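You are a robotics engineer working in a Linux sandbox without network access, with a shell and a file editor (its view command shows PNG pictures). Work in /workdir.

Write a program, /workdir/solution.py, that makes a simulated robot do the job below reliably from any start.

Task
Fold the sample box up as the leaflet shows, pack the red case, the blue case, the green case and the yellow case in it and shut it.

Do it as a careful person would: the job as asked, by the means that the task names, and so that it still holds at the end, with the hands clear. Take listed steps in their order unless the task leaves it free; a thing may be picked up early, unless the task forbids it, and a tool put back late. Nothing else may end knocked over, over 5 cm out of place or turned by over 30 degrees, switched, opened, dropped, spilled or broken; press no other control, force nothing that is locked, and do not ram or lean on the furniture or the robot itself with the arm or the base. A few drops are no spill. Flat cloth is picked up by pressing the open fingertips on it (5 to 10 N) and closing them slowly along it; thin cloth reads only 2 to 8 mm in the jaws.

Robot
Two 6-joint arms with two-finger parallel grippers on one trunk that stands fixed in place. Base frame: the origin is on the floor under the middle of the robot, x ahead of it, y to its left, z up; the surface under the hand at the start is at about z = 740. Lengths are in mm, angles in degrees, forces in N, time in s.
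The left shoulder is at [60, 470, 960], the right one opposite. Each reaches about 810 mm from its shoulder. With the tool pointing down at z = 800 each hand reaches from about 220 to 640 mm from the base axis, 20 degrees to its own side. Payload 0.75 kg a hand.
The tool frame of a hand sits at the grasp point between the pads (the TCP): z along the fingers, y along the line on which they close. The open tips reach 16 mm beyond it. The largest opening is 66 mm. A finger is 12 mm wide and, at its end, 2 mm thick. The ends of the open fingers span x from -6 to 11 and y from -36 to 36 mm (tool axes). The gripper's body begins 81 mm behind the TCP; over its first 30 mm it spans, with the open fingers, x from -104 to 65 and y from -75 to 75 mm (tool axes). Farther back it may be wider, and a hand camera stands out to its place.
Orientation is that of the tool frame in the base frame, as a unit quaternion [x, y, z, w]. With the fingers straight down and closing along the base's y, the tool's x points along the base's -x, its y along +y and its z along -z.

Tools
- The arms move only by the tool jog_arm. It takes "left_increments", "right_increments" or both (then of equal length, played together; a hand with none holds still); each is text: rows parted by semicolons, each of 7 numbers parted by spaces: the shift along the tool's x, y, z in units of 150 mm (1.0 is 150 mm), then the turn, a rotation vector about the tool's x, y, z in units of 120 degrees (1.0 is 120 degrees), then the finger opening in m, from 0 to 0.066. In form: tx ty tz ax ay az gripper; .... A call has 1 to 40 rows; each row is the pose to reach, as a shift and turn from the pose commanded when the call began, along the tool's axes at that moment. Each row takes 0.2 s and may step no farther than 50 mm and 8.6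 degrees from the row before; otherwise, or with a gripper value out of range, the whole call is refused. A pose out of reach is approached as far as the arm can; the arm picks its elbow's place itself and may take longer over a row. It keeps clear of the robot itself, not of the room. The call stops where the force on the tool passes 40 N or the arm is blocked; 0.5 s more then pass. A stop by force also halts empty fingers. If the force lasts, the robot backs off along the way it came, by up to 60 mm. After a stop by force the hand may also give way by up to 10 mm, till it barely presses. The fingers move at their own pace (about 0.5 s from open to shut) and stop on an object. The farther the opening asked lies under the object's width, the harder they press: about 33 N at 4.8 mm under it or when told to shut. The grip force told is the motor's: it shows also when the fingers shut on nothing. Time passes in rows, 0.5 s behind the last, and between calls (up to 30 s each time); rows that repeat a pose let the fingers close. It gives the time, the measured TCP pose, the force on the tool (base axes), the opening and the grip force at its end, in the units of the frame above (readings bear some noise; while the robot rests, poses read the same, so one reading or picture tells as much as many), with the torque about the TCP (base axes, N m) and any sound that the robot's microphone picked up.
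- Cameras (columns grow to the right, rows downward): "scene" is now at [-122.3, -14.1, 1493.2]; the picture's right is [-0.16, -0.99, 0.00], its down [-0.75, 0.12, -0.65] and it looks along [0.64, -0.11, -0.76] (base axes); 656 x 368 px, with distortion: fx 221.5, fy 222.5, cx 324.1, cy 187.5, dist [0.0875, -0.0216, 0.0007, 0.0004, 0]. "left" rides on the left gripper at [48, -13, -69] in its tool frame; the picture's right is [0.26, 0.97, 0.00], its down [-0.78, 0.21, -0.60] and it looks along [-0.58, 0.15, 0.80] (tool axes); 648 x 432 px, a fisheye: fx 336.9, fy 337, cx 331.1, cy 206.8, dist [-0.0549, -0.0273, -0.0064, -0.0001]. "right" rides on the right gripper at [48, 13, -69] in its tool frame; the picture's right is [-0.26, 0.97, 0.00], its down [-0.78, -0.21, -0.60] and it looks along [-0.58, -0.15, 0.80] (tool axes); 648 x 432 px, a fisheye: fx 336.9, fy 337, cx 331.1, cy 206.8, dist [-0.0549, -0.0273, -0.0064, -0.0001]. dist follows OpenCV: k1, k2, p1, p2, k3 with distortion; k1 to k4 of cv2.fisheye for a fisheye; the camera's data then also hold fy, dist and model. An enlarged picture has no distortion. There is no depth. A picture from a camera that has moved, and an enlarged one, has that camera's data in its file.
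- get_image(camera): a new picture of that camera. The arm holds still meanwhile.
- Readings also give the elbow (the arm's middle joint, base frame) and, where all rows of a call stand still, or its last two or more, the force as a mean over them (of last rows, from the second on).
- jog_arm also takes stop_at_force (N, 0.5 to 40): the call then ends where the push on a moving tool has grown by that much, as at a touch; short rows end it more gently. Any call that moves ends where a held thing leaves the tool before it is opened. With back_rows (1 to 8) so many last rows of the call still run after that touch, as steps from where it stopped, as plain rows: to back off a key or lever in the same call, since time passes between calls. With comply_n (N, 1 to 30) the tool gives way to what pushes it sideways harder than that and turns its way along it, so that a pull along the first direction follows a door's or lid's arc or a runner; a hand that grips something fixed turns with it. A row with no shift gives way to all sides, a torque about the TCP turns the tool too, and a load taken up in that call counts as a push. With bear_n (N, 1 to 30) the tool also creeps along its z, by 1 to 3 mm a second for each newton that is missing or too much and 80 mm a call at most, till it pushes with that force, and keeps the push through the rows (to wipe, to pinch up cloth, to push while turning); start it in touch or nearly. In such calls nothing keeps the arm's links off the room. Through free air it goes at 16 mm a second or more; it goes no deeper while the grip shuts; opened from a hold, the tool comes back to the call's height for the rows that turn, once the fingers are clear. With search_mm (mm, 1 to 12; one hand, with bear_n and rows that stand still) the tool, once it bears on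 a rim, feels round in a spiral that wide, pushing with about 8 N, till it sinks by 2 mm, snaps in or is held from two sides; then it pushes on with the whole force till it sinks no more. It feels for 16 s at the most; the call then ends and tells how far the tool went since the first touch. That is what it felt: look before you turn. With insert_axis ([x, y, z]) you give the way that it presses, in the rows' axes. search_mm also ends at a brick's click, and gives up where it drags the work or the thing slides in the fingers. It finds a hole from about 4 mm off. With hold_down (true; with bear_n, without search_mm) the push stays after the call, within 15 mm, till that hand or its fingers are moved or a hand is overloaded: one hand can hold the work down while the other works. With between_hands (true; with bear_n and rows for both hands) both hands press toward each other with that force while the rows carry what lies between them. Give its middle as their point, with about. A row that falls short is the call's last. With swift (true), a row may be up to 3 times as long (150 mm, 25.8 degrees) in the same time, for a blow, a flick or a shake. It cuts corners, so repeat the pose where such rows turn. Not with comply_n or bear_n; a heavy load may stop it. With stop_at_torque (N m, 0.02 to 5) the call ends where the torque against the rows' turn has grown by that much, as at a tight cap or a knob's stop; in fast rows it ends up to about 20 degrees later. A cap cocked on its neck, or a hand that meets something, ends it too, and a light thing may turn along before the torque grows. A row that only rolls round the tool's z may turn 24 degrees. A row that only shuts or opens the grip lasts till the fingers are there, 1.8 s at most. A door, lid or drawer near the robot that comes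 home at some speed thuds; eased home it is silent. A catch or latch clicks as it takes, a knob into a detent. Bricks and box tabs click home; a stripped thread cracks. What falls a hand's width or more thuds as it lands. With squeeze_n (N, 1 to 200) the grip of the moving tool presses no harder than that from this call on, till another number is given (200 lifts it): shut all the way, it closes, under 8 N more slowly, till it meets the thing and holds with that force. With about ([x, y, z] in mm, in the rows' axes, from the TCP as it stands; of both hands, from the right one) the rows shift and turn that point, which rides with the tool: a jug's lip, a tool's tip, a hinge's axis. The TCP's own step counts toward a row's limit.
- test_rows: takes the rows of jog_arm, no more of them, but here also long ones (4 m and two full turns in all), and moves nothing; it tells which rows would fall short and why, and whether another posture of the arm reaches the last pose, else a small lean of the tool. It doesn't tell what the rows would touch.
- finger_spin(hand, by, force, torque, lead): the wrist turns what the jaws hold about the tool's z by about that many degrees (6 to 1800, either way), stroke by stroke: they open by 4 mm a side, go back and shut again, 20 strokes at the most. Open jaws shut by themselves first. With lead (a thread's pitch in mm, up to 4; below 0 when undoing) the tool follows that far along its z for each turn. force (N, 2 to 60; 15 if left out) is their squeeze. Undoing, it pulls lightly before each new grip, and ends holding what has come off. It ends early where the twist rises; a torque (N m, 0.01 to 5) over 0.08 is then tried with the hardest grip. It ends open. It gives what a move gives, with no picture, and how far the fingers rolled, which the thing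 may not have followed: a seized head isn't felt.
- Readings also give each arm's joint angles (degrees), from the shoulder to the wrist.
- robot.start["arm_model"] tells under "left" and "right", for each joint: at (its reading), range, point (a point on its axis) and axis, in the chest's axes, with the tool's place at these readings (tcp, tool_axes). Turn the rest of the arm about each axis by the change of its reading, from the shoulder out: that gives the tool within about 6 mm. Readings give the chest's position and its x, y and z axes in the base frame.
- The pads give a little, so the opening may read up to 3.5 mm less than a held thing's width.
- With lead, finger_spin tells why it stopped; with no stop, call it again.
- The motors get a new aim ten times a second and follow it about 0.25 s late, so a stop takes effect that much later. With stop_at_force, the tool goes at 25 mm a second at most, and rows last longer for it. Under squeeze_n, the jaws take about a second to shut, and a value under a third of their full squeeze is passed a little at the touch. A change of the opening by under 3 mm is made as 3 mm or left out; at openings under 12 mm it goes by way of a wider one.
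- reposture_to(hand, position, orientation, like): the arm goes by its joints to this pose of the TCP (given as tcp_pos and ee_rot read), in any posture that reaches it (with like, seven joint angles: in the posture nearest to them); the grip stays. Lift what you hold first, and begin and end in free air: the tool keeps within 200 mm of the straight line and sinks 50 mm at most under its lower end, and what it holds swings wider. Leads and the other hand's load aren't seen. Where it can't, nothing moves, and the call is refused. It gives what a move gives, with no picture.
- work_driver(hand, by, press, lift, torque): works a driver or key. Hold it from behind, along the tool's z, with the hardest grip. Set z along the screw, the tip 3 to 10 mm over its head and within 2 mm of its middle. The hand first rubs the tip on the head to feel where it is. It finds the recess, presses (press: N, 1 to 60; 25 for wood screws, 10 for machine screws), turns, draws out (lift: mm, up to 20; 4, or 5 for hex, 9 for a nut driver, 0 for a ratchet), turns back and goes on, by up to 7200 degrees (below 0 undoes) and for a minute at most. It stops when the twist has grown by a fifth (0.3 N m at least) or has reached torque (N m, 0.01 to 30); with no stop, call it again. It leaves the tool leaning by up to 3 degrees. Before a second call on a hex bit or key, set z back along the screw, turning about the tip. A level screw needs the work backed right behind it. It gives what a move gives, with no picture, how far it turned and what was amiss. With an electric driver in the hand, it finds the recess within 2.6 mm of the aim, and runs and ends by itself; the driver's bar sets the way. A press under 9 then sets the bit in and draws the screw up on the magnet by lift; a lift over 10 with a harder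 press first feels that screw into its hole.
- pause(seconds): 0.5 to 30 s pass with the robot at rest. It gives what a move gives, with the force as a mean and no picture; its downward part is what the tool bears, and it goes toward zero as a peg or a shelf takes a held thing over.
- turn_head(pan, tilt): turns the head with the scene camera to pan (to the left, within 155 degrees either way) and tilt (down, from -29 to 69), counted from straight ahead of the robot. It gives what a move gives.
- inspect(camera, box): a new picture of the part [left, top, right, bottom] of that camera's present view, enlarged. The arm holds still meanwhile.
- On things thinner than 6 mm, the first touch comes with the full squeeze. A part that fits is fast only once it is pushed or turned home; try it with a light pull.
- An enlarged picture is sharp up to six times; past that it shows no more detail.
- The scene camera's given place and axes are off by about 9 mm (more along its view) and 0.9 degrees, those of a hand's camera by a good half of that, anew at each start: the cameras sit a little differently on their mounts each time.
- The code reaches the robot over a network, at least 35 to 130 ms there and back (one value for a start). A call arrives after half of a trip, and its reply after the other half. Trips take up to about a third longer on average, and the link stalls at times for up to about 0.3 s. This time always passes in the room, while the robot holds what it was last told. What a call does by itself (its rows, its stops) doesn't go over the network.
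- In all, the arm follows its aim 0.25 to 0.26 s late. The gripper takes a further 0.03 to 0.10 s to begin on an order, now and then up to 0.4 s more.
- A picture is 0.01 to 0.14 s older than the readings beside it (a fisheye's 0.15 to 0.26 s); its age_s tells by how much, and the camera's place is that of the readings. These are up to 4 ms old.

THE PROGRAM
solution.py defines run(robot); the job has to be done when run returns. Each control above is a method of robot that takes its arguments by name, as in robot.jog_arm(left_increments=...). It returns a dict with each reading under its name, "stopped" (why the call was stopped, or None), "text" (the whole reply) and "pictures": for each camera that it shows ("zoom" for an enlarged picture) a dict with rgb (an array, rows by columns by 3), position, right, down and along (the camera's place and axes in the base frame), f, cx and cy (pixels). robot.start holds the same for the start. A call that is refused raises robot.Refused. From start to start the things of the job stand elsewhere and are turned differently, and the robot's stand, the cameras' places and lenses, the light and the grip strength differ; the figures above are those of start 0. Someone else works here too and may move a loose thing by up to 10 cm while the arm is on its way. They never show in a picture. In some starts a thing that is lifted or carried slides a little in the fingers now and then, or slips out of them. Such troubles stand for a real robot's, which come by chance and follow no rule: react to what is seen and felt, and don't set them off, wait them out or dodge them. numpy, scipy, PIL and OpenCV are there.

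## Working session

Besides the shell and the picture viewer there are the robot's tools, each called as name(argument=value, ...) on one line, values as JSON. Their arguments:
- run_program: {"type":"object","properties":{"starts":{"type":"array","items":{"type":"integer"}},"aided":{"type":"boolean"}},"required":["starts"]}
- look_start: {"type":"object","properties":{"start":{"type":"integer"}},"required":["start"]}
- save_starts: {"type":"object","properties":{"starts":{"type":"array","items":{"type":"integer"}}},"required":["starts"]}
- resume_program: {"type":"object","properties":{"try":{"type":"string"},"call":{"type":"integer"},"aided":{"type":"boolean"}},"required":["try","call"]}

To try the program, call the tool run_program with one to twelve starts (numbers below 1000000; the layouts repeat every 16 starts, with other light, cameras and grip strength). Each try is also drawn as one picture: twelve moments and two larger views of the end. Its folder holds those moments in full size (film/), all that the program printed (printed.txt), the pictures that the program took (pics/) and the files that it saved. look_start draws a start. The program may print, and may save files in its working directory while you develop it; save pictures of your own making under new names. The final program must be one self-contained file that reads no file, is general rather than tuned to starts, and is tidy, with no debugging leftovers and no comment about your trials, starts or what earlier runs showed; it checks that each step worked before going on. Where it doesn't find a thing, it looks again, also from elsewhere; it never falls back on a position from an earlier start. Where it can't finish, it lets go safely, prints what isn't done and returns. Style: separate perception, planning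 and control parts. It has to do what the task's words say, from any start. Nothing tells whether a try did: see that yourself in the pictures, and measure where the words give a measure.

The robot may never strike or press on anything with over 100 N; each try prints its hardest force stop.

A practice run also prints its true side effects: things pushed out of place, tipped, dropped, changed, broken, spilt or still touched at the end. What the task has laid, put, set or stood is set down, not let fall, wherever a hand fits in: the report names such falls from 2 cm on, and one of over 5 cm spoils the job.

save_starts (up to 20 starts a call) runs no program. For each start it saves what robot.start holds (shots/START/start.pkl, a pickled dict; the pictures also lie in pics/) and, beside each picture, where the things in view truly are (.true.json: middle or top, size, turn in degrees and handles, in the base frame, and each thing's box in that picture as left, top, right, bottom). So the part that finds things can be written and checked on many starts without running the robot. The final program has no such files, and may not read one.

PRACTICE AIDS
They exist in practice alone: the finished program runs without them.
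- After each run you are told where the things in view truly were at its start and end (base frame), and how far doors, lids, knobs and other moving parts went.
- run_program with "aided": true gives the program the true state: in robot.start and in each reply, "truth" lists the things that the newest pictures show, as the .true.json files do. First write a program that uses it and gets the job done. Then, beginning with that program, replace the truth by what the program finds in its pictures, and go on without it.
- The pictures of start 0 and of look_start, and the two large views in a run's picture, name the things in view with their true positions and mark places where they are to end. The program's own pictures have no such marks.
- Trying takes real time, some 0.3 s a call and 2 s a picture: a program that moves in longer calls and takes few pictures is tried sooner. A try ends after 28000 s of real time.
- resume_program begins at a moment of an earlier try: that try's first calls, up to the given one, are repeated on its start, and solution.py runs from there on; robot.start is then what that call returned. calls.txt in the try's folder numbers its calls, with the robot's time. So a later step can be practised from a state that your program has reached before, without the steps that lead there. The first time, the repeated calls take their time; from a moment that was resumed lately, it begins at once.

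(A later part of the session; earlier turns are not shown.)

```bash
cd /workdir; python3 build.py && cp built.py solution.py && cp built.py built_150.py && rm -rf src_150 && cp -r src src_150 && python3 -c "import ast;ast.parse(open('solution.py').read())" && diff built_143.py solution.py; python3 -m pyflakes solution.py 2>/dev/null | head
```

```text
unused: []
unknown: []
2721 lines; longest 144
1166c1166,1169
<                 self.take(self.robot.reposture_to(hand=name, position=tool[:3, 3].tolist(), orientation=orientation))
---
>                 try:
>                     self.take(self.robot.reposture_to(hand=name, position=tool[:3, 3].tolist(), orientation=orientation))
>                 except self.robot.Refused as refusal:
>                     self.halt(str(refusal))
1185a1189,1195
>     def regain(self, name):
>         """Take up the command of a stopped hand just above where it is. False if the arm does not get there."""
>         with contextlib.suppress(Stopped):
>             self.reposture(name, raised(self.hands[name].read, 8))
>             return True
>         return False
> 
1550c1560,1561
<     the inner wall down with the grip eased, or by rocking the hand so that the inner finger sinks."""
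---
>     the inner wall down with the grip eased, or by rocking the hand so that the inner finger sinks.
>     Rocking also frees tabs that have jammed on the floor short of their slots."""
1555c1566,1568
<                 drag=[at(16, 0, 6, pace=1, rest=5), at(14, 0, 14, pace=1, rest=2), at(12, 0, 22, pace=1, rest=2)],
---
>                 ease=[at(16, 0, 2, rest=6)],
>                 nudge=[at(16, 0, 4, rest=4), at(13, 0, 8, pace=1, rest=2)],
>                 drag=[at(13, 0, 10, rest=4), at(12, 0, 15, pace=1, rest=2), at(11, 0, 22, pace=1, rest=2)],
1558c1571
<                 leave=[at(14, 14, rest=2, snap=True), at(14, 28, rest=2), at(62, 28, pace=12)])
---
>                 open=[at(14, 14, rest=2, snap=True), at(14, 28, rest=2)], leave=[at(62, 28, pace=12)])
2149c2162
<         for _ in range(4):
---
>         for _ in range(6):
2151,2152c2164
<                 for hand in self.hands.values():
<                     self.motion.reposture(hand.name, raised(hand.read, 8))
---
>                 regained = [self.motion.regain(name) for name in self.hands]
2157c2169,2170
<                 return self.park()
---
>                 if all(regained):
>                     return self.park()
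2539a2553,2564
>     def sink_tabs(self, stroke):
>         """A hard pinch brings the tabs over their slots, but friction lets them sink only under a light one."""
>         for before in ((), ("rock",), ("rock",)):
>             self.do(stroke, *before, "pinch", squeeze_n=200)
>             for runs in (("again",), ("rock", "pinch")) * 2:
>                 if self.hands[stroke.hand].width > 10.5:
>                     self.do(stroke, *runs)
>             for run, squeeze in (("ease", 6), ("ease", 4), ("nudge", 5), ("drag", 10)):
>                 self.do(stroke, run, squeeze_n=squeeze)
>                 if self.motion.clicks:
>                     return
> 
2541,2548c2566,2567
<         self.do(stroke, "pinch", squeeze_n=200)
<         for _ in range(2):
<             if self.hands[stroke.hand].width > 10.5:
<                 self.do(stroke, "again")
<         self.do(stroke, "drag", squeeze_n=10)
<         for _ in range(2):
<             if not self.motion.clicks:
<                 self.do(stroke, "rock", squeeze_n=200)
---
>         self.sink_tabs(stroke)
>         self.do(stroke, "open", squeeze_n=200)
```

run_program(starts=[6005,112,20000,20001,20003,20005,20006,20007,20010,20012,20013,20015])

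```text
start 6005: the program ran to its end; ended at 2382 s after 1255 calls; force stops 1, the hardest at 40 N; side effects: none; picture: runs/150_start6005/film.png
truly, at the start (base frame, mm): sample box middle [351.0, -156.0, 741.0], turned 32.0 degrees; red case middle [304.0, -405.0, 749.0], turned 62.0 degrees; sample box inside top [350.0, -155.0, 743.0], turned 32.0 degrees; blue case middle [624.0, -335.0, 749.0], turned 89.0 degrees; green case middle [291.0, 227.0, 749.0], turned -54.0 degrees; yellow case middle [491.0, 348.0, 749.0], turned -16.0 degrees; sample box right lid wing middle [336.0, 65.0, 741.0], turned to 0.0 degrees (shut 90.0, open 0.0); sample box right back ear middle [396.0, -13.0, 741.0], turned to 0.0 degrees (shut 90.0, open 0.0); sample box lid middle [249.0, 8.0, 741.0], turned to -0.0 degrees (shut 90.0, open 0.0); sample box lid flap middle [202.0, 84.0, 741.0], turned to 0.0 degrees (shut 90.0, open 0.0); sample box back wall middle [299.0, -72.0, 741.0], turned to -0.0 degrees (shut 90.0, open 0.0); sample box right side middle [448.0, -96.0, 741.0], turned to 0.0 degrees (shut 90.0, open 0.0); sample box front wall middle [404.0, -241.0, 741.0], turned to -0.0 degrees (shut 90.0, open 0.0); sample box left front ear middle [308.0, -303.0, 741.0], turned to -0.0 degrees (shut 90.0, open 0.0); sample box wall top middle [417.0, -263.0, 741.0], turned to -0.0 degrees (shut 90.0, open 0.0); sample box left side middle [254.0, -217.0, 741.0], turned to 0.0 degrees (shut 90.0, open 0.0)
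truly, at the end (base frame, mm): sample box middle [429.0, 2.0, 742.0], turned 11.0 degrees; red case middle [304.0, -405.0, 749.0], turned 62.0 degrees; sample box inside top [428.0, 4.0, 743.0], turned 11.0 degrees; blue case middle [624.0, -335.0, 749.0], turned 89.0 degrees; green case middle [380.0, 397.0, 749.0], turned 0.0 degrees; yellow case middle [491.0, 348.0, 749.0], turned -16.0 degrees; sample box lid flap middle [374.0, 279.0, 742.0], turned to 0.2 degrees (shut 90.0, open 0.0); sample box lid middle [391.0, 192.0, 741.0], turned to 0.2 degrees (shut 90.0, open 0.0); sample box left lid wing middle [288.0, 174.0, 742.0], turned to 0.3 degrees (shut 90.0, open 0.0); sample box right lid wing middle [493.0, 215.0, 742.0], turned to 0.3 degrees (shut 90.0, open 0.0); sample box wall top middle [449.0, -100.0, 781.0], turned to 45.6 degrees (shut 90.0, open 0.0); sample box left front ear middle [380.0, -85.0, 766.0], turned to 84.6 degrees (shut 90.0, open 0.0); sample box back wall middle [409.0, 99.0, 742.0], turned to -0.2 degrees (shut 90.0, open 0.0); sample box inner wall middle [445.0, -81.0, 796.0], turned to 49.8 degrees (shut 90.0, open 0.0); sample box left back ear middle [347.0, 64.0, 766.0], turned to 83.0 degrees (shut 90.0, open 0.0); sample box front wall middle [446.0, -87.0, 759.0], turned to 52.4 degrees (shut 90.0, open 0.0)
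truly, parts that move: sample box right lid wing turns from 90 (shut) to 0 (open) degrees: 0 at the start, 0 to 0.6 on the way, 0.3 at the end; sample box right back ear turns from 90 (shut) to 0 (open) degrees: 0 at the start, -12.2 to 155.8 on the way, 83.6 at the end; sample box lid turns from 90 (shut) to 0 (open) degrees: -0 at the start, -0.3 to 0.6 on the way, 0.2 at the end; sample box lid flap turns from 90 (shut) to 0 (open) degrees: 0 at the start, 0 to 0.6 on the way, 0.2 at the end; sample box back wall turns from 90 (shut) to 0 (open) degrees: -0 at the start, -0.8 to 0.8 on the way, -0.2 at the end; sample box right side turns from 90 (shut) to 0 (open) degrees: 0 at the start, 0 to 141.9 on the way, 91.9 at the end; sample box front wall turns from 90 (shut) to 0 (open) degrees: -0 at the start, -0.3 to 91.4 on the way, 52.4 at the end; sample box left front ear turns from 90 (shut) to 0 (open) degrees: -0 at the start, -25.3 to 137.4 on the way, 84.6 at the end
Done: looking round.
Measured: side+ 6 degrees.
Measured: side+ 16 degrees.
Measured: side+ 82 degrees.
Done: side+.
Measured: side- 20 degrees.
Measured: side- 84 degrees.
Done: side-.
A move was cut short (stopped in row 2 (right hand): the force on the tool passed its limit at 40 N (the readings are from after the stop); the commanded pose is now the measured one).
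Measured: back ear+ -0 degrees.
Measured: back ear+ 91 degrees.
Done: back ear+.
Measured: back ear- 94 degrees.
Done: back ear-.
Measured: front ear+ 83 degrees.
Done: front ear+.
Measured: front ear- 81 degrees.
Done: front ear-.
Measured: front -0, top 10, inner 3 degrees.
Measured: front 54, top 3, inner 74 degrees.
Measured: front 53, top 22, inner 85 degrees.
Measured: front 51, top 49, inner 67 degrees.
Measured: front 51, top 48, inner 68 degrees.
Measured: front 42, top 53, inner 61 degrees.
Measured: front 52, top 48, inner 71 degrees.
Measured: front 48, top 44, inner 66 degrees.
Measured: front 56, top 30, inner 84 degrees.
Measured: front 54, top 32, inner 71 degrees.
Measured: front 49, top 48, inner 69 degrees.
Measured: front 46, top 54, inner 61 degrees.
Measured: front 52, top 60, inner 58 degrees.
Measured: front 51, top 65, inner 46 degrees.
Measured: front 52, top 39, inner 70 degrees.
Measured: front 52, top 52, inner 59 degrees.
Measured: front 52, top 45, inner 67 degrees.
Measured: front 49, top 20, inner 82 degrees.
Measured: front 52, top 36, inner 77 degrees.
Measured: front 52, top 34, inner 62 degrees.
Stopped: the front wall is not locked. Not done: front, red, blue, green, yellow, checking the cases, wing-, wing+, flap, checking the cases again, lid.

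start 112: the program ran to its end; ended at 3026 s after 1518 calls; force stops 0; side effects: none; picture: runs/150_start112/film.png
truly, at the start (base frame, mm): sample box middle [300.0, 25.0, 741.0], turned 32.0 degrees; red case middle [375.0, -298.0, 749.0], turned -1.0 degrees; sample box inside top [299.0, 26.0, 743.0], turned 32.0 degrees; blue case middle [406.0, -189.0, 749.0], turned 119.0 degrees; green case middle [337.0, 344.0, 749.0], turned 80.0 degrees; yellow case middle [562.0, 287.0, 749.0], turned -151.0 degrees; sample box right back ear middle [344.0, 169.0, 741.0], turned to 0.0 degrees (shut 90.0, open 0.0); sample box right side middle [397.0, 86.0, 741.0], turned to 0.0 degrees (shut 90.0, open 0.0); sample box right lid wing middle [283.0, 246.0, 741.0], turned to 0.0 degrees (shut 90.0, open 0.0); sample box back wall middle [247.0, 109.0, 741.0], turned to -0.0 degrees (shut 90.0, open 0.0); sample box lid middle [197.0, 188.0, 741.0], turned to -0.0 degrees (shut 90.0, open 0.0); sample box wall top middle [367.0, -81.0, 741.0], turned to -0.0 degrees (shut 90.0, open 0.0); sample box inner wall middle [381.0, -103.0, 741.0], turned to 0.0 degrees (shut 90.0, open 0.0); sample box right front ear middle [451.0, 0.0, 741.0], turned to -0.0 degrees (shut 90.0, open 0.0); sample box front wall middle [353.0, -59.0, 741.0], turned to -0.0 degrees (shut 90.0, open 0.0); sample box left front ear middle [258.0, -122.0, 741.0], turned to -0.0 degrees (shut 90.0, open 0.0)
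truly, at the end (base frame, mm): sample box middle [406.0, -34.0, 741.0], turned 11.0 degrees; yellow case middle [361.0, -10.0, 752.0], turned -169.0 degrees; sample box wall top middle [419.0, -106.0, 787.0], turned to 86.6 degrees (shut 90.0, open 0.0); sample box front wall middle [420.0, -109.0, 764.0], turned to 89.3 degrees (shut 90.0, open 0.0); sample box inner wall middle [419.0, -102.0, 765.0], turned to 92.4 degrees (shut 90.0, open 0.0); sample box lid flap middle [418.0, -98.0, 768.0], turned to 86.7 degrees (shut 90.0, open 0.0); notebook middle [666.0, 540.0, 774.0], turned -95.0 degrees; sample box left side middle [316.0, -51.0, 764.0], turned to 89.2 degrees (shut 90.0, open 0.0); sample box left lid wing middle [320.0, -46.0, 769.0], turned to 92.4 degrees (shut 90.0, open 0.0)
truly, parts that move: sample box right back ear turns from 90 (shut) to 0 (open) degrees: 0 at the start, -10.9 to 154.5 on the way, 90.1 at the end; sample box right side turns from 90 (shut) to 0 (open) degrees: 0 at the start, 0 to 141.2 on the way, 90.1 at the end; sample box right lid wing turns from 90 (shut) to 0 (open) degrees: 0 at the start, 0 to 171.3 on the way, 100.4 at the end; sample box back wall turns from 90 (shut) to 0 (open) degrees: -0 at the start, -0.6 to 90.6 on the way, 87.2 at the end; sample box lid turns from 90 (shut) to 0 (open) degrees: -0 at the start, -0.8 to 92.8 on the way, 92.8 at the end; sample box wall top turns from 90 (shut) to 0 (open) degrees: -0 at the start, -0 to 97.4 on the way, 86.6 at the end; sample box inner wall turns from 90 (shut) to 0 (open) degrees: 0 at the start, 0 to 120 on the way, 92.4 at the end; sample box right front ear turns from 90 (shut) to 0 (open) degrees: -0 at the start, -10.6 to 137.9 on the way, 89.6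 at the end
Done: looking round.
Measured: side+ 18 degrees.
Measured: side+ 82 degrees.
Done: side+.
Measured: side- 19 degrees.
Measured: side- 84 degrees.
Done: side-.
Measured: back ear+ 90 degrees.
Done: back ear+.
Measured: back ear- 92 degrees.
Done: back ear-.
Measured: front ear+ 81 degrees.
Done: front ear+.
Measured: front ear- 82 degrees.
Done: front ear-.
Measured: front -1, top 11, inner 2 degrees.
Measured: front 55, top 9, inner 77 degrees.
Measured: front 53, top 40, inner 74 degrees.
Measured: front 53, top 49, inner 68 degrees.
Measured: front 53, top 46, inner 72 degrees.
Measured: front 51, top 60, inner 55 degrees.
Measured: front 52, top 60, inner 57 degrees.
Measured: front 48, top 61, inner 54 degrees.
Measured: front 52, top 57, inner 62 degrees.
Measured: front 51, top 61, inner 54 degrees.
Measured: front 52, top 56, inner 62 degrees.
Measured: front 50, top 61, inner 53 degrees.
Measured: front 52, top 61, inner 56 degrees.
Measured: front 47, top 64, inner 51 degrees.
Measured: front 50, top 64, inner 54 degrees.
Measured: front 47, top 61, inner 55 degrees.
Measured: front 52, top 60, inner 57 degrees.
Measured: front 47, top 68, inner 47 degrees.
Measured: front 90, top 87, inner 91 degrees.
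Measured: front 90, top 92, inner 86 degrees.
Done: front.
Done: red.
Done: blue.
Done: green.
Done: yellow.
Done: checking the cases.
Measured: wing- 26 degrees.
Measured: wing- 91 degrees.
Done: wing-.
Measured: wing+ 25 degrees.
Measured: wing+ 101 degrees.
Done: wing+.
Measured: flap 23 degrees.
Measured: flap 68 degrees.
Done: flap.
Done: checking the cases again.
Measured: back 5, lid 1, flap 66 degrees.
Measured: back 39, lid 2, flap 68 degrees.
Measured: back 90, lid 94, flap 54 degrees.
Done: lid.

start 20000: the program ran to its end; ended at 1391 s after 786 calls; force stops 0; side effects: none; picture: runs/150_start20000/film.png
truly, at the start (base frame, mm): sample box middle [300.0, 25.0, 741.0], turned 32.0 degrees; red case middle [375.0, -298.0, 749.0], turned -1.0 degrees; sample box inside top [299.0, 26.0, 743.0], turned 32.0 degrees; blue case middle [406.0, -189.0, 749.0], turned 119.0 degrees; green case middle [337.0, 344.0, 749.0], turned 80.0 degrees; yellow case middle [562.0, 287.0, 749.0], turned -151.0 degrees; sample box inner wall middle [381.0, -103.0, 741.0], turned to 0.0 degrees (shut 90.0, open 0.0); sample box wall top middle [367.0, -81.0, 741.0], turned to -0.0 degrees (shut 90.0, open 0.0); sample box front wall middle [353.0, -59.0, 741.0], turned to -0.0 degrees (shut 90.0, open 0.0); sample box left front ear middle [258.0, -122.0, 741.0], turned to -0.0 degrees (shut 90.0, open 0.0); sample box right front ear middle [451.0, 0.0, 741.0], turned to -0.0 degrees (shut 90.0, open 0.0); sample box right back ear middle [344.0, 169.0, 741.0], turned to 0.0 degrees (shut 90.0, open 0.0); sample box left side middle [204.0, -36.0, 741.0], turned to 0.0 degrees (shut 90.0, open 0.0); sample box right lid wing middle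 [283.0, 246.0, 741.0], turned to 0.0 degrees (shut 90.0, open 0.0); sample box right side middle [397.0, 86.0, 741.0], turned to 0.0 degrees (shut 90.0, open 0.0); sample box leaflet middle [645.0, -12.0, 873.0], turned -95.0 degrees
truly, at the end (base frame, mm): sample box middle [405.0, -26.0, 741.0], turned 10.0 degrees; red case middle [448.0, -37.0, 752.0], turned 10.0 degrees; sample box inside top [405.0, -24.0, 743.0], turned 10.0 degrees; blue case middle [357.0, -58.0, 752.0], turned 89.0 degrees; green case middle [436.0, 13.0, 752.0], turned 100.0 degrees; yellow case middle [361.0, -3.0, 752.0], turned 100.0 degrees; sample box lid flap middle [360.0, 242.0, 758.0], turned to 67.2 degrees (shut 90.0, open 0.0); sample box left lid wing middle [288.0, 153.0, 759.0], turned to 93.4 degrees (shut 90.0, open 0.0); sample box lid middle [373.0, 165.0, 741.0], turned to 0.0 degrees (shut 90.0, open 0.0); sample box right lid wing middle [455.0, 181.0, 758.0], turned to 99.6 degrees (shut 90.0, open 0.0); sample box wall top middle [417.0, -99.0, 787.0], turned to 88.4 degrees (shut 90.0, open 0.0); sample box front wall middle [418.0, -102.0, 764.0], turned to 89.3 degrees (shut 90.0, open 0.0); sample box inner wall middle [416.0, -95.0, 765.0], turned to 90.7 degrees (shut 90.0, open 0.0); notebook middle [666.0, 540.0, 774.0], turned -95.0 degrees; sample box back wall middle [388.0, 72.0, 741.0], turned to 0.0 degrees (shut 90.0, open 0.0)
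truly, parts that move: sample box inner wall turns from 90 (shut) to 0 (open) degrees: 0 at the start, -1.3 to 110.7 on the way, 90.7 at the end; sample box wall top turns from 90 (shut) to 0 (open) degrees: -0 at the start, -0 to 97.5 on the way, 88.4 at the end; sample box front wall turns from 90 (shut) to 0 (open) degrees: -0 at the start, -0.3 to 90.6 on the way, 89.3 at the end; sample box left front ear turns from 90 (shut) to 0 (open) degrees: -0 at the start, -22 to 140 on the way, 89.6 at the end; sample box right front ear turns from 90 (shut) to 0 (open) degrees: -0 at the start, -21 to 138.9 on the way, 89.6 at the end; sample box right back ear turns from 90 (shut) to 0 (open) degrees: 0 at the start, -21.4 to 154.1 on the way, 87.9 at the end; sample box left side turns from 90 (shut) to 0 (open) degrees: 0 at the start, 0 to 145.9 on the way, 89.1 at the end; sample box right lid wing turns from 90 (shut) to 0 (open) degrees: 0 at the start, 0 to 169.3 on the way, 99.6 at the end
Done: looking round.
Measured: side+ 18 degrees.
Measured: side+ 83 degrees.
Done: side+.
Measured: side- 19 degrees.
Measured: side- 84 degrees.
Done: side-.
Measured: back ear+ 91 degrees.
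Done: back ear+.
Measured: back ear- 92 degrees.
Done: back ear-.
Measured: front ear+ 81 degrees.
Done: front ear+.
Measured: front ear- 81 degrees.
Done: front ear-.
Measured: front 4, top 0, inner -1 degrees.
Measured: front 0, top 5, inner 10 degrees.
Measured: front 50, top 74, inner 3 degrees.
Measured: front 88, top 74, inner 103 degrees.
Measured: front 89, top 89, inner 90 degrees.
Done: front.
A move was cut short (stopped in row 1 (right hand): the held thing left the tool; the commanded pose is now the measured one).
Done: red.
Done: blue.
Done: green.
Done: yellow.
Done: checking the cases.
Measured: wing- 27 degrees.
Measured: wing- 93 degrees.
Done: wing-.
Measured: wing+ 24 degrees.
Measured: wing+ 100 degrees.
Done: wing+.
Measured: flap 20 degrees.
Measured: flap 67 degrees.
Done: flap.
Stopped: no hand can take the blue case out of the way. Not done: checking the cases again, lid.

start 20001: the program ran to its end; ended at 2537 s after 1304 calls; force stops 0; side effects: none; picture: runs/150_start20001/film.png
truly, at the start (base frame, mm): sample box middle [341.0, -53.0, 741.0], turned -37.0 degrees; red case middle [380.0, -303.0, 749.0], turned -148.0 degrees; sample box inside top [342.0, -51.0, 743.0], turned -37.0 degrees; blue case middle [480.0, -311.0, 749.0], turned 79.0 degrees; green case middle [368.0, 307.0, 749.0], turned 86.0 degrees; yellow case middle [473.0, 311.0, 749.0], turned 93.0 degrees; sample box front wall middle [281.0, -132.0, 741.0], turned to -0.0 degrees (shut 90.0, open 0.0); sample box wall top middle [266.0, -153.0, 741.0], turned to -0.0 degrees (shut 90.0, open 0.0); sample box right front ear middle [371.0, -202.0, 741.0], turned to -0.0 degrees (shut 90.0, open 0.0); sample box inner wall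 middle [251.0, -173.0, 741.0], turned to 0.0 degrees (shut 90.0, open 0.0); sample box right side middle [432.0, -121.0, 741.0], turned to 0.0 degrees (shut 90.0, open 0.0); sample box left back ear middle [309.0, 95.0, 741.0], turned to 0.0 degrees (shut 90.0, open 0.0); sample box left side middle [249.0, 16.0, 741.0], turned to 0.0 degrees (shut 90.0, open 0.0); sample box left front ear middle [189.0, -66.0, 741.0], turned to -0.0 degrees (shut 90.0, open 0.0); sample box left lid wing middle [375.0, 167.0, 741.0], turned to 0.0 degrees (shut 90.0, open 0.0); sample box back wall middle [400.0, 27.0, 741.0], turned to -0.0 degrees (shut 90.0, open 0.0)
truly, at the end (base frame, mm): yellow case middle [353.0, -7.0, 752.0], turned 85.0 degrees; sample box wall top middle [382.0, -114.0, 787.0], turned to 86.4 degrees (shut 90.0, open 0.0); sample box front wall middle [381.0, -117.0, 764.0], turned to 89.4 degrees (shut 90.0, open 0.0); sample box inner wall middle [382.0, -110.0, 765.0], turned to 92.6 degrees (shut 90.0, open 0.0); sample box lid flap middle [382.0, -105.0, 764.0], turned to 85.4 degrees (shut 90.0, open 0.0); notebook middle [666.0, 540.0, 774.0], turned -95.0 degrees; stack of paper middle [671.0, 550.0, 756.0], turned -88.0 degrees
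truly, parts that move: sample box front wall turns from 90 (shut) to 0 (open) degrees: -0 at the start, -0.2 to 90.7 on the way, 89.4 at the end; sample box wall top turns from 90 (shut) to 0 (open) degrees: -0 at the start, -0 to 97.1 on the way, 86.4 at the end; sample box right front ear turns from 90 (shut) to 0 (open) degrees: -0 at the start, -10.3 to 138.1 on the way, 89.6 at the end; sample box inner wall turns from 90 (shut) to 0 (open) degrees: 0 at the start, -0.1 to 125.4 on the way, 92.6 at the end; sample box right side turns from 90 (shut) to 0 (open) degrees: 0 at the start, 0 to 141.1 on the way, 89.5 at the end; sample box left back ear turns from 90 (shut) to 0 (open) degrees: 0 at the start, -27.9 to 153.4 on the way, 90.1 at the end; sample box left side turns from 90 (shut) to 0 (open) degrees: 0 at the start, 0 to 146.4 on the way, 89.5 at the end; sample box left front ear turns from 90 (shut) to 0 (open) degrees: -0 at the start, -27.9 to 137.7 on the way, 89.6 at the end
Done: looking round.
Measured: side+ 20 degrees.
Measured: side+ 83 degrees.
Done: side+.
Measured: side- 20 degrees.
Measured: side- 84 degrees.
Done: side-.
Measured: back ear+ 93 degrees.
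Done: back ear+.
Measured: back ear- 90 degrees.
Done: back ear-.
Measured: front ear+ 81 degrees.
Done: front ear+.
Measured: front ear- 80 degrees.
Done: front ear-.
Measured: front 1, top 6, inner 6 degrees.
Measured: front 48, top 65, inner 8 degrees.
Measured: front 52, top 39, inner 66 degrees.
Measured: front 53, top 47, inner 69 degrees.
Measured: front 54, top 42, inner 75 degrees.
Measured: front 52, top 55, inner 58 degrees.
Measured: front 52, top 61, inner 57 degrees.
Measured: front 53, top 55, inner 58 degrees.
Measured: front 53, top 56, inner 62 degrees.
Measured: front 53, top 59, inner 54 degrees.
Measured: front 52, top 52, inner 66 degrees.
Measured: front 52, top 57, inner 57 degrees.
Measured: front 88, top 74, inner 73 degrees.
Measured: front 88, top 80, inner 101 degrees.
Done: front.
Done: red.
Done: blue.
Done: green.
Done: yellow.
Done: checking the cases.
Measured: wing- 24 degrees.
Measured: wing- 94 degrees.
Done: wing-.
Measured: wing+ 21 degrees.
Measured: wing+ 102 degrees.
Done: wing+.
Measured: flap 23 degrees.
Measured: flap 67 degrees.
Done: flap.
Done: checking the cases again.
Measured: back 4, lid 3, flap 65 degrees.
Measured: back 35, lid 7, flap 61 degrees.
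Measured: back 87, lid 95, flap 122 degrees.
Done: lid.

start 20003: the program ran to its end; ended at 1566 s after 879 calls; force stops 1, the hardest at 40 N; side effects: none; picture: runs/150_start20003/film.png
truly, at the start (base frame, mm): sample box middle [318.0, -70.0, 741.0], turned 12.0 degrees; red case middle [396.0, -299.0, 749.0], turned 48.0 degrees; sample box inside top [317.0, -68.0, 743.0], turned 12.0 degrees; blue case middle [315.0, -323.0, 749.0], turned -133.0 degrees; green case middle [308.0, 295.0, 749.0], turned 113.0 degrees; yellow case middle [446.0, 325.0, 749.0], turned 104.0 degrees; sample box right lid wing middle [377.0, 144.0, 741.0], turned to 0.0 degrees (shut 90.0, open 0.0); sample box lid middle [276.0, 119.0, 741.0], turned to 0.0 degrees (shut 90.0, open 0.0); sample box right back ear middle [408.0, 51.0, 741.0], turned to 0.0 degrees (shut 90.0, open 0.0); sample box back wall middle [296.0, 27.0, 741.0], turned to -0.0 degrees (shut 90.0, open 0.0); sample box lid flap middle [257.0, 207.0, 741.0], turned to 0.0 degrees (shut 90.0, open 0.0); sample box right side middle [429.0, -45.0, 741.0], turned to 0.0 degrees (shut 90.0, open 0.0); sample box left lid wing middle [174.0, 99.0, 741.0], turned to 0.0 degrees (shut 90.0, open 0.0); sample box front wall middle [339.0, -167.0, 741.0], turned to -0.0 degrees (shut 90.0, open 0.0); sample box wall top middle [345.0, -192.0, 741.0], turned to -0.0 degrees (shut 90.0, open 0.0); sample box inner wall middle [350.0, -217.0, 741.0], turned to 0.0 degrees (shut 90.0, open 0.0)
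truly, at the end (base frame, mm): sample box middle [370.0, -88.0, 741.0], turned 7.0 degrees; red case middle [410.0, -112.0, 752.0], turned 7.0 degrees; green case middle [401.0, -51.0, 752.0], turned 96.0 degrees; yellow case middle [329.0, -63.0, 752.0], turned 97.0 degrees; sample box wall top middle [378.0, -161.0, 787.0], turned to 88.7 degrees (shut 90.0, open 0.0); sample box front wall middle [379.0, -164.0, 764.0], turned to 89.3 degrees (shut 90.0, open 0.0); sample box inner wall middle [378.0, -157.0, 765.0], turned to 90.4 degrees (shut 90.0, open 0.0); sample box lid flap middle [377.0, -153.0, 764.0], turned to 85.3 degrees (shut 90.0, open 0.0); sample box left side middle [279.0, -98.0, 764.0], turned to 89.5 degrees (shut 90.0, open 0.0); sample box left lid wing middle [285.0, -93.0, 767.0], turned to 95.8 degrees (shut 90.0, open 0.0); sample box lid middle [369.0, -81.0, 784.0], turned to 94.4 degrees (shut 90.0, open 0.0); notebook middle [666.0, 540.0, 774.0], turned -95.0 degrees
truly, parts that move: sample box right lid wing turns from 90 (shut) to 0 (open) degrees: 0 at the start, 0 to 172 on the way, 101.4 at the end; sample box lid turns from 90 (shut) to 0 (open) degrees: 0 at the start, -0.8 to 94.4 on the way, 94.4 at the end; sample box right back ear turns from 90 (shut) to 0 (open) degrees: 0 at the start, -21.1 to 153.3 on the way, 89.4 at the end; sample box back wall turns from 90 (shut) to 0 (open) degrees: -0 at the start, -0.7 to 90.6 on the way, 87.4 at the end; sample box lid flap turns from 90 (shut) to 0 (open) degrees: 0 at the start, 0 to 119.7 on the way, 85.3 at the end; sample box right side turns from 90 (shut) to 0 (open) degrees: 0 at the start, 0 to 143.8 on the way, 90 at the end; sample box left lid wing turns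 from 90 (shut) to 0 (open) degrees: 0 at the start, 0 to 162.9 on the way, 95.8 at the end; sample box front wall turns from 90 (shut) to 0 (open) degrees: -0 at the start, -0.2 to 90.6 on the way, 89.3 at the end
Done: looking round.
Measured: side+ 21 degrees.
Measured: side+ 84 degrees.
Done: side+.
Measured: side- 19 degrees.
Measured: side- 83 degrees.
Done: side-.
Measured: back ear+ 90 degrees.
Done: back ear+.
Measured: back ear- 93 degrees.
Done: back ear-.
Measured: front ear+ 81 degrees.
Done: front ear+.
Measured: front ear- 81 degrees.
Done: front ear-.
Measured: front -1, top 3, inner 11 degrees.
Measured: front 51, top 58, inner 24 degrees.
Measured: front 90, top 88, inner 89 degrees.
Measured: front 90, top 94, inner 83 degrees.
Done: front.
Done: red.
Done: blue.
Done: green.
Done: yellow.
Done: checking the cases.
Measured: wing- 25 degrees.
Measured: wing- 96 degrees.
Done: wing-.
A move was cut short (stopped in row 20 (left hand): the force on the tool passed its limit at 40 N (the readings are from after the stop); the commanded pose is now the measured one).
Measured: wing+ 5 degrees.
Measured: wing+ 31 degrees.
Measured: wing+ 102 degrees.
Done: wing+.
Measured: flap 23 degrees.
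Measured: flap 68 degrees.
Done: flap.
Done: checking the cases again.
Measured: back 6, lid -0, flap 66 degrees.
Measured: back 41, lid -1, flap 58 degrees.
Measured: back 87, lid 95, flap 67 degrees.
Done: lid.

start 20005: the program ran to its end; ended at 1554 s after 817 calls; force stops 0; side effects: none; picture: runs/150_start20005/film.png
truly, at the start (base frame, mm): sample box middle [351.0, -157.0, 741.0], turned 32.0 degrees; red case middle [304.0, -405.0, 749.0], turned 62.0 degrees; sample box inside top [350.0, -155.0, 743.0], turned 32.0 degrees; blue case middle [624.0, -335.0, 749.0], turned 89.0 degrees; green case middle [291.0, 227.0, 749.0], turned -54.0 degrees; yellow case middle [491.0, 348.0, 749.0], turned -16.0 degrees; sample box front wall middle [404.0, -241.0, 741.0], turned to -0.0 degrees (shut 90.0, open 0.0); sample box wall top middle [417.0, -263.0, 741.0], turned to -0.0 degrees (shut 90.0, open 0.0); sample box inner wall middle [431.0, -284.0, 741.0], turned to 0.0 degrees (shut 90.0, open 0.0); sample box left front ear middle [308.0, -303.0, 741.0], turned to -0.0 degrees (shut 90.0, open 0.0); sample box right front ear middle [502.0, -183.0, 741.0], turned to -0.0 degrees (shut 90.0, open 0.0); sample box left side middle [254.0, -217.0, 741.0], turned to 0.0 degrees (shut 90.0, open 0.0); sample box right side middle [448.0, -96.0, 741.0], turned to 0.0 degrees (shut 90.0, open 0.0); sample box right lid wing middle [336.0, 65.0, 741.0], turned to 0.0 degrees (shut 90.0, open 0.0); sample box back wall middle [299.0, -72.0, 741.0], turned to -0.0 degrees (shut 90.0, open 0.0); sample box right back ear middle [396.0, -13.0, 741.0], turned to 0.0 degrees (shut 90.0, open 0.0)
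truly, at the end (base frame, mm): yellow case middle [375.0, -87.0, 752.0], turned -171.0 degrees; sample box wall top middle [428.0, -185.0, 787.0], turned to 87.6 degrees (shut 90.0, open 0.0); sample box front wall middle [428.0, -188.0, 764.0], turned to 89.3 degrees (shut 90.0, open 0.0); sample box inner wall middle [427.0, -181.0, 765.0], turned to 91.5 degrees (shut 90.0, open 0.0); sample box lid flap middle [426.0, -177.0, 767.0], turned to 86.4 degrees (shut 90.0, open 0.0); sample box left side middle [326.0, -126.0, 764.0], turned to 89.2 degrees (shut 90.0, open 0.0); sample box left lid wing middle [332.0, -121.0, 769.0], turned to 97.0 degrees (shut 90.0, open 0.0); sample box lid middle [415.0, -105.0, 786.0], turned to 93.1 degrees (shut 90.0, open 0.0); sample box left back ear middle [340.0, -50.0, 764.0], turned to 89.4 degrees (shut 90.0, open 0.0)
truly, parts that move: sample box front wall turns from 90 (shut) to 0 (open) degrees: -0 at the start, -0.2 to 90.6 on the way, 89.3 at the end; sample box wall top turns from 90 (shut) to 0 (open) degrees: -0 at the start, -0.1 to 98.1 on the way, 87.6 at the end; sample box inner wall turns from 90 (shut) to 0 (open) degrees: 0 at the start, -0.1 to 111.6 on the way, 91.5 at the end; sample box left front ear turns from 90 (shut) to 0 (open) degrees: -0 at the start, -21.4 to 138.4 on the way, 89.6 at the end; sample box right front ear turns from 90 (shut) to 0 (open) degrees: -0 at the start, -26.9 to 138.1 on the way, 89.6 at the end; sample box left side turns from 90 (shut) to 0 (open) degrees: 0 at the start, -0.3 to 145.6 on the way, 89.2 at the end; sample box right side turns from 90 (shut) to 0 (open) degrees: 0 at the start, 0 to 145.8 on the way, 91.1 at the end; sample box right lid wing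 turns from 90 (shut) to 0 (open) degrees: 0 at the start, 0 to 172 on the way, 101.3 at the end
Done: looking round.
Measured: side+ 8 degrees.
Measured: side+ 18 degrees.
Measured: side+ 84 degrees.
Done: side+.
Measured: side- 1 degrees.
Measured: side- 18 degrees.
Measured: side- 85 degrees.
Done: side-.
Measured: back ear+ 91 degrees.
Done: back ear+.
Measured: back ear- 94 degrees.
Done: back ear-.
Measured: front ear+ 80 degrees.
Done: front ear+.
Measured: front ear- 80 degrees.
Done: front ear-.
Measured: front 0, top 7, inner 4 degrees.
Measured: front 49, top 67, inner 13 degrees.
Measured: front 90, top 88, inner 92 degrees.
Measured: front 88, top 84, inner 94 degrees.
Done: front.
Done: red.
Done: blue.
Done: green.
Done: yellow.
Done: checking the cases.
Measured: wing- 26 degrees.
Measured: wing- 97 degrees.
Done: wing-.
Measured: wing+ 20 degrees.
Measured: wing+ 101 degrees.
Done: wing+.
Measured: flap 24 degrees.
Measured: flap 66 degrees.
Done: flap.
Done: checking the cases again.
Measured: back 4, lid 2, flap 63 degrees.
Measured: back 39, lid 1, flap 64 degrees.
Measured: back 89, lid 92, flap 81 degrees.
Done: lid.

start 20006: the program ran to its end; ended at 1837 s after 1003 calls; force stops 1, the hardest at 40 N; side effects: none; picture: runs/150_start20006/film.png
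truly, at the start (base frame, mm): sample box middle [411.0, -73.0, 741.0], turned 29.0 degrees; red case middle [456.0, -388.0, 749.0], turned 10.0 degrees; sample box inside top [410.0, -72.0, 743.0], turned 29.0 degrees; blue case middle [614.0, -344.0, 749.0], turned -150.0 degrees; green case middle [548.0, 344.0, 749.0], turned -155.0 degrees; yellow case middle [569.0, 172.0, 749.0], turned -6.0 degrees; sample box left front ear middle [362.0, -218.0, 741.0], turned to -0.0 degrees (shut 90.0, open 0.0); sample box lid middle [316.0, 95.0, 741.0], turned to -0.0 degrees (shut 90.0, open 0.0); sample box right lid wing middle [405.0, 149.0, 741.0], turned to 0.0 degrees (shut 90.0, open 0.0); sample box back wall middle [362.0, 13.0, 741.0], turned to -0.0 degrees (shut 90.0, open 0.0); sample box lid flap middle [272.0, 173.0, 741.0], turned to 0.0 degrees (shut 90.0, open 0.0); sample box left side middle [312.0, -129.0, 741.0], turned to 0.0 degrees (shut 90.0, open 0.0); sample box front wall middle [460.0, -160.0, 741.0], turned to -0.0 degrees (shut 90.0, open 0.0); sample box wall top middle [472.0, -182.0, 741.0], turned to -0.0 degrees (shut 90.0, open 0.0); sample box left lid wing middle [224.0, 46.0, 741.0], turned to 0.0 degrees (shut 90.0, open 0.0); sample box right back ear middle [462.0, 69.0, 741.0], turned to 0.0 degrees (shut 90.0, open 0.0)
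truly, at the end (base frame, mm): sample box middle [426.0, -53.0, 741.0], turned 0.0 degrees; red case middle [460.0, -73.0, 752.0], turned 1.0 degrees; blue case middle [385.0, -76.0, 752.0], turned -90.0 degrees; green case middle [461.0, -21.0, 752.0], turned -180.0 degrees; yellow case middle [386.0, -23.0, 752.0], turned 90.0 degrees; sample box wall top middle [426.0, -127.0, 787.0], turned to 88.1 degrees (shut 90.0, open 0.0); sample box front wall middle [426.0, -130.0, 764.0], turned to 89.3 degrees (shut 90.0, open 0.0); sample box inner wall middle [426.0, -123.0, 765.0], turned to 91.0 degrees (shut 90.0, open 0.0); sample box lid flap middle [426.0, -118.0, 766.0], turned to 86.0 degrees (shut 90.0, open 0.0); sample box left side middle [334.0, -52.0, 764.0], turned to 89.3 degrees (shut 90.0, open 0.0); sample box left lid wing middle [341.0, -48.0, 768.0], turned to 95.4 degrees (shut 90.0, open 0.0)
truly, parts that move: sample box left front ear turns from 90 (shut) to 0 (open) degrees: -0 at the start, -23.1 to 138.5 on the way, 89.6 at the end; sample box lid turns from 90 (shut) to 0 (open) degrees: -0 at the start, -0.8 to 93.6 on the way, 93.6 at the end; sample box right lid wing turns from 90 (shut) to 0 (open) degrees: 0 at the start, 0 to 172 on the way, 101.5 at the end; sample box back wall turns from 90 (shut) to 0 (open) degrees: -0 at the start, -0.7 to 90.6 on the way, 87.3 at the end; sample box lid flap turns from 90 (shut) to 0 (open) degrees: 0 at the start, -0.1 to 115.9 on the way, 86 at the end; sample box left side turns from 90 (shut) to 0 (open) degrees: 0 at the start, -0.4 to 146.3 on the way, 89.3 at the end; sample box front wall turns from 90 (shut) to 0 (open) degrees: -0 at the start, -0.2 to 90.6 on the way, 89.3 at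 the end; sample box wall top turns from 90 (shut) to 0 (open) degrees: -0 at the start, -0 to 97.7 on the way, 88.1 at the end
Done: looking round.
Measured: side+ 21 degrees.
Measured: side+ 85 degrees.
Done: side+.
Measured: side- 1 degrees.
Measured: side- 2 degrees.
Measured: side- 1 degrees.
A move was cut short (stopped in row 12 (right hand): the force on the tool passed its limit at 40 N (the readings are from after the stop); the commanded pose is now the measured one).
Measured: side- 1 degrees.
Measured: side- 2 degrees.
Measured: side- 20 degrees.
Measured: side- 84 degrees.
Done: side-.
Measured: back ear+ 90 degrees.
Done: back ear+.
Measured: back ear- 92 degrees.
Done: back ear-.
Measured: front ear+ 81 degrees.
Done: front ear+.
Measured: front ear- 81 degrees.
Done: front ear-.
Measured: front -0, top 10, inner 5 degrees.
Measured: front 50, top 66, inner 12 degrees.
Measured: front 90, top 87, inner 91 degrees.
Measured: front 90, top 97, inner 81 degrees.
Done: front.
Done: red.
Done: blue.
Done: green.
Done: yellow.
Done: checking the cases.
Measured: wing- 3 degrees.
Measured: wing- 18 degrees.
Measured: wing- 94 degrees.
Done: wing-.
Measured: wing+ 27 degrees.
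Measured: wing+ 104 degrees.
Done: wing+.
Measured: flap 25 degrees.
Measured: flap 67 degrees.
Done: flap.
Done: checking the cases again.
Measured: back 4, lid 2, flap 66 degrees.
Measured: back 38, lid 3, flap 63 degrees.
Measured: back 89, lid 94, flap 55 degrees.
Done: lid.

start 20007: the program ran to its end; ended at 1474 s after 766 calls; force stops 0; side effects: none; picture: runs/150_start20007/film.png
truly, at the start (base frame, mm): sample box middle [441.0, -74.0, 741.0], turned 2.0 degrees; red case middle [447.0, -300.0, 749.0], turned 25.0 degrees; sample box inside top [441.0, -72.0, 743.0], turned 2.0 degrees; blue case middle [640.0, -215.0, 749.0], turned 4.0 degrees; green case middle [548.0, 286.0, 749.0], turned 66.0 degrees; yellow case middle [316.0, 267.0, 749.0], turned -51.0 degrees; sample box left lid wing middle [331.0, 119.0, 741.0], turned to 0.0 degrees (shut 90.0, open 0.0); sample box left front ear middle [330.0, -179.0, 741.0], turned to -0.0 degrees (shut 90.0, open 0.0); sample box lid middle [435.0, 119.0, 741.0], turned to 0.0 degrees (shut 90.0, open 0.0); sample box front wall middle [444.0, -173.0, 741.0], turned to -0.0 degrees (shut 90.0, open 0.0); sample box wall top middle [444.0, -199.0, 741.0], turned to -0.0 degrees (shut 90.0, open 0.0); sample box left back ear middle [324.0, 21.0, 741.0], turned to 0.0 degrees (shut 90.0, open 0.0); sample box inner wall middle [445.0, -224.0, 741.0], turned to 0.0 degrees (shut 90.0, open 0.0); sample box lid flap middle [433.0, 209.0, 741.0], turned to 0.0 degrees (shut 90.0, open 0.0); sample box left side middle [327.0, -77.0, 741.0], turned to 0.0 degrees (shut 90.0, open 0.0); sample box back wall middle [438.0, 25.0, 741.0], turned to -0.0 degrees (shut 90.0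, open 0.0)
truly, at the end (base frame, mm): yellow case middle [321.0, -2.0, 752.0], turned 4.0 degrees; sample box wall top middle [365.0, -104.0, 787.0], turned to 89.3 degrees (shut 90.0, open 0.0); sample box front wall middle [366.0, -107.0, 764.0], turned to 89.3 degrees (shut 90.0, open 0.0); sample box inner wall middle [365.0, -100.0, 764.0], turned to 89.8 degrees (shut 90.0, open 0.0); sample box lid flap middle [365.0, -95.0, 767.0], turned to 86.3 degrees (shut 90.0, open 0.0); sample box back wall middle [352.0, 47.0, 764.0], turned to 87.3 degrees (shut 90.0, open 0.0)
truly, parts that move: sample box left lid wing turns from 90 (shut) to 0 (open) degrees: 0 at the start, 0 to 160.5 on the way, 94.3 at the end; sample box left front ear turns from 90 (shut) to 0 (open) degrees: -0 at the start, -27.5 to 140.2 on the way, 89.6 at the end; sample box lid turns from 90 (shut) to 0 (open) degrees: 0 at the start, -0.7 to 93.3 on the way, 93.3 at the end; sample box front wall turns from 90 (shut) to 0 (open) degrees: -0 at the start, -0.2 to 90.6 on the way, 89.3 at the end; sample box wall top turns from 90 (shut) to 0 (open) degrees: -0 at the start, -0 to 98.1 on the way, 89.3 at the end; sample box left back ear turns from 90 (shut) to 0 (open) degrees: 0 at the start, -27.4 to 152.8 on the way, 89.4 at the end; sample box inner wall turns from 90 (shut) to 0 (open) degrees: 0 at the start, 0 to 111.4 on the way, 89.8 at the end; sample box lid flap turns from 90 (shut) to 0 (open) degrees: 0 at the start, 0 to 113.2 on the way, 86.3 at the end
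Done: looking round.
Measured: side+ 19 degrees.
Measured: side+ 82 degrees.
Done: side+.
Measured: side- 21 degrees.
Measured: side- 84 degrees.
Done: side-.
Measured: back ear+ 91 degrees.
Done: back ear+.
Measured: back ear- 91 degrees.
Done: back ear-.
Measured: front ear+ 83 degrees.
Done: front ear+.
Measured: front ear- 82 degrees.
Done: front ear-.
Measured: front 2, top -1, inner 9 degrees.
Measured: front 51, top 66, inner 5 degrees.
Measured: front 90, top 88, inner 91 degrees.
Measured: front 90, top 97, inner 81 degrees.
Done: front.
Done: red.
Done: blue.
Done: green.
Done: yellow.
Done: checking the cases.
Measured: wing- 32 degrees.
Measured: wing- 94 degrees.
Done: wing-.
Measured: wing+ 10 degrees.
Measured: wing+ 21 degrees.
Measured: wing+ 101 degrees.
Done: wing+.
Measured: flap 25 degrees.
Measured: flap 63 degrees.
Done: flap.
Done: checking the cases again.
Measured: back 6, lid -0, flap 61 degrees.
Measured: back 39, lid 2, flap 61 degrees.
Measured: back 86, lid 95, flap 83 degrees.
Done: lid.

start 20010: the program ran to its end; ended at 2191 s after 1053 calls; force stops 0; side effects: none; picture: runs/150_start20010/film.png
truly, at the start (base frame, mm): sample box middle [357.0, -25.0, 741.0], turned -8.0 degrees; red case middle [339.0, -344.0, 749.0], turned -161.0 degrees; sample box inside top [357.0, -24.0, 743.0], turned -8.0 degrees; blue case middle [376.0, -268.0, 749.0], turned 156.0 degrees; green case middle [276.0, 315.0, 749.0], turned 180.0 degrees; yellow case middle [474.0, 343.0, 749.0], turned -114.0 degrees; sample box lid middle [383.0, 166.0, 741.0], turned to 0.0 degrees (shut 90.0, open 0.0); sample box back wall middle [370.0, 73.0, 741.0], turned to -0.0 degrees (shut 90.0, open 0.0); sample box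 right lid wing middle [487.0, 155.0, 741.0], turned to 0.0 degrees (shut 90.0, open 0.0); sample box lid flap middle [395.0, 255.0, 741.0], turned to 0.0 degrees (shut 90.0, open 0.0); sample box left lid wing middle [280.0, 183.0, 741.0], turned to 0.0 degrees (shut 90.0, open 0.0); sample box right back ear middle [483.0, 57.0, 741.0], turned to 0.0 degrees (shut 90.0, open 0.0); sample box left back ear middle [257.0, 88.0, 741.0], turned to 0.0 degrees (shut 90.0, open 0.0); sample box wall top middle [340.0, -149.0, 741.0], turned to -0.0 degrees (shut 90.0, open 0.0); sample box front wall middle [343.0, -124.0, 741.0], turned to -0.0 degrees (shut 90.0, open 0.0); sample box inner wall middle [336.0, -175.0, 741.0], turned to 0.0 degrees (shut 90.0, open 0.0)
truly, at the end (base frame, mm): sample box middle [368.0, -28.0, 741.0], turned -4.0 degrees; yellow case middle [332.0, 5.0, 752.0], turned 176.0 degrees; sample box wall top middle [363.0, -101.0, 787.0], turned to 86.6 degrees (shut 90.0, open 0.0); sample box front wall middle [363.0, -105.0, 764.0], turned to 89.3 degrees (shut 90.0, open 0.0); sample box inner wall middle [363.0, -97.0, 765.0], turned to 92.5 degrees (shut 90.0, open 0.0); sample box lid flap middle [364.0, -93.0, 766.0], turned to 86.1 degrees (shut 90.0, open 0.0); notebook middle [666.0, 540.0, 774.0], turned -95.0 degrees
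truly, parts that move: sample box lid turns from 90 (shut) to 0 (open) degrees: 0 at the start, -1 to 93.5 on the way, 93.5 at the end; sample box back wall turns from 90 (shut) to 0 (open) degrees: -0 at the start, -0.3 to 90.6 on the way, 87.3 at the end; sample box right lid wing turns from 90 (shut) to 0 (open) degrees: 0 at the start, 0 to 172 on the way, 101.2 at the end; sample box lid flap turns from 90 (shut) to 0 (open) degrees: 0 at the start, 0 to 115.3 on the way, 86.1 at the end; sample box left lid wing turns from 90 (shut) to 0 (open) degrees: 0 at the start, 0 to 158.6 on the way, 93.4 at the end; sample box right back ear turns from 90 (shut) to 0 (open) degrees: 0 at the start, -14.4 to 155.7 on the way, 89.4 at the end; sample box left back ear turns from 90 (shut) to 0 (open) degrees: 0 at the start, -22.7 to 155 on the way, 89.4 at the end; sample box wall top turns from 90 (shut) to 0 (open) degrees: -0 at the start, -0 to 97.2 on the way, 86.6 at the end
Done: looking round.
Measured: side+ 20 degrees.
Measured: side+ 84 degrees.
Done: side+.
Measured: side- 21 degrees.
Measured: side- 84 degrees.
Done: side-.
Measured: back ear+ 92 degrees.
Done: back ear+.
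Measured: back ear- 92 degrees.
Done: back ear-.
Measured: front ear+ 81 degrees.
Done: front ear+.
Measured: front ear- 82 degrees.
Done: front ear-.
Measured: front -1, top 7, inner 7 degrees.
A move was cut short (stopped in row 4 (right hand): the held thing left the tool; the commanded pose is now the measured one).
Measured: front -1, top 5, inner 9 degrees.
A move was cut short (stopped in row 5 (right hand): the held thing left the tool; the commanded pose is now the measured one).
Measured: front -1, top 4, inner 10 degrees.
Measured: front 51, top 77, inner 4 degrees.
Measured: front 47, top 70, inner 19 degrees.
Measured: front 41, top 63, inner 54 degrees.
Measured: front 51, top 64, inner 55 degrees.
Measured: front 51, top 62, inner 52 degrees.
Measured: front 52, top 62, inner 56 degrees.
Measured: front 48, top 62, inner 54 degrees.
Measured: front 90, top 85, inner 93 degrees.
Measured: front 90, top 96, inner 82 degrees.
Done: front.
Done: red.
Done: blue.
Done: green.
Done: yellow.
Done: checking the cases.
Measured: wing- 24 degrees.
Measured: wing- 93 degrees.
Done: wing-.
Measured: wing+ 28 degrees.
Measured: wing+ 102 degrees.
Done: wing+.
Measured: flap 23 degrees.
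Measured: flap 66 degrees.
Done: flap.
Done: checking the cases again.
Measured: back 4, lid 0, flap 64 degrees.
Measured: back 40, lid 1, flap 63 degrees.
Measured: back 89, lid 92, flap 81 degrees.
Done: lid.

start 20012: the program ran to its end; ended at 1440 s after 739 calls; force stops 0; side effects: none; picture: runs/150_start20012/film.png
truly, at the start (base frame, mm): sample box middle [480.0, -7.0, 741.0], turned -5.0 degrees; red case middle [469.0, -319.0, 749.0], turned -1.0 degrees; sample box inside top [480.0, -6.0, 743.0], turned -5.0 degrees; blue case middle [645.0, -295.0, 749.0], turned 93.0 degrees; green case middle [312.0, 267.0, 749.0], turned 81.0 degrees; yellow case middle [314.0, 409.0, 749.0], turned -173.0 degrees; sample box left back ear middle [375.0, 102.0, 741.0], turned to 0.0 degrees (shut 90.0, open 0.0); sample box left lid wing middle [394.0, 198.0, 741.0], turned to 0.0 degrees (shut 90.0, open 0.0); sample box left front ear middle [356.0, -98.0, 741.0], turned to -0.0 degrees (shut 90.0, open 0.0); sample box left side middle [366.0, 3.0, 741.0], turned to 0.0 degrees (shut 90.0, open 0.0); sample box lid middle [498.0, 185.0, 741.0], turned to 0.0 degrees (shut 90.0, open 0.0); sample box back wall middle [489.0, 91.0, 741.0], turned to -0.0 degrees (shut 90.0, open 0.0); sample box front wall middle [470.0, -106.0, 741.0], turned to -0.0 degrees (shut 90.0, open 0.0); sample box wall top middle [468.0, -132.0, 741.0], turned to -0.0 degrees (shut 90.0, open 0.0); sample box lid flap middle [506.0, 274.0, 741.0], turned to 0.0 degrees (shut 90.0, open 0.0); sample box inner wall middle [465.0, -157.0, 741.0], turned to 0.0 degrees (shut 90.0, open 0.0)
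truly, at the end (base frame, mm): yellow case middle [333.0, 18.0, 752.0], turned -176.0 degrees; sample box wall top middle [379.0, -84.0, 787.0], turned to 88.4 degrees (shut 90.0, open 0.0); sample box front wall middle [379.0, -87.0, 764.0], turned to 89.3 degrees (shut 90.0, open 0.0); sample box inner wall middle [378.0, -80.0, 765.0], turned to 90.7 degrees (shut 90.0, open 0.0); sample box back wall middle [367.0, 67.0, 764.0], turned to 87.3 degrees (shut 90.0, open 0.0); sample box lid flap middle [378.0, -76.0, 765.0], turned to 85.5 degrees (shut 90.0, open 0.0)
truly, parts that move: sample box left back ear turns from 90 (shut) to 0 (open) degrees: 0 at the start, -30.8 to 154.8 on the way, 89.4 at the end; sample box left lid wing turns from 90 (shut) to 0 (open) degrees: 0 at the start, 0 to 156.1 on the way, 91.9 at the end; sample box left front ear turns from 90 (shut) to 0 (open) degrees: -0 at the start, -30.9 to 138.5 on the way, 89.6 at the end; sample box left side turns from 90 (shut) to 0 (open) degrees: 0 at the start, -0.1 to 147.4 on the way, 89.2 at the end; sample box lid turns from 90 (shut) to 0 (open) degrees: 0 at the start, -0.9 to 94.1 on the way, 94.1 at the end; sample box back wall turns from 90 (shut) to 0 (open) degrees: -0 at the start, -0.7 to 90.6 on the way, 87.3 at the end; sample box front wall turns from 90 (shut) to 0 (open) degrees: -0 at the start, -0.2 to 90.6 on the way, 89.3 at the end; sample box wall top turns from 90 (shut) to 0 (open) degrees: -0 at the start, -0 to 89.2 on the way, 88.4 at the end
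Done: looking round.
Measured: side+ 20 degrees.
Measured: side+ 85 degrees.
Done: side+.
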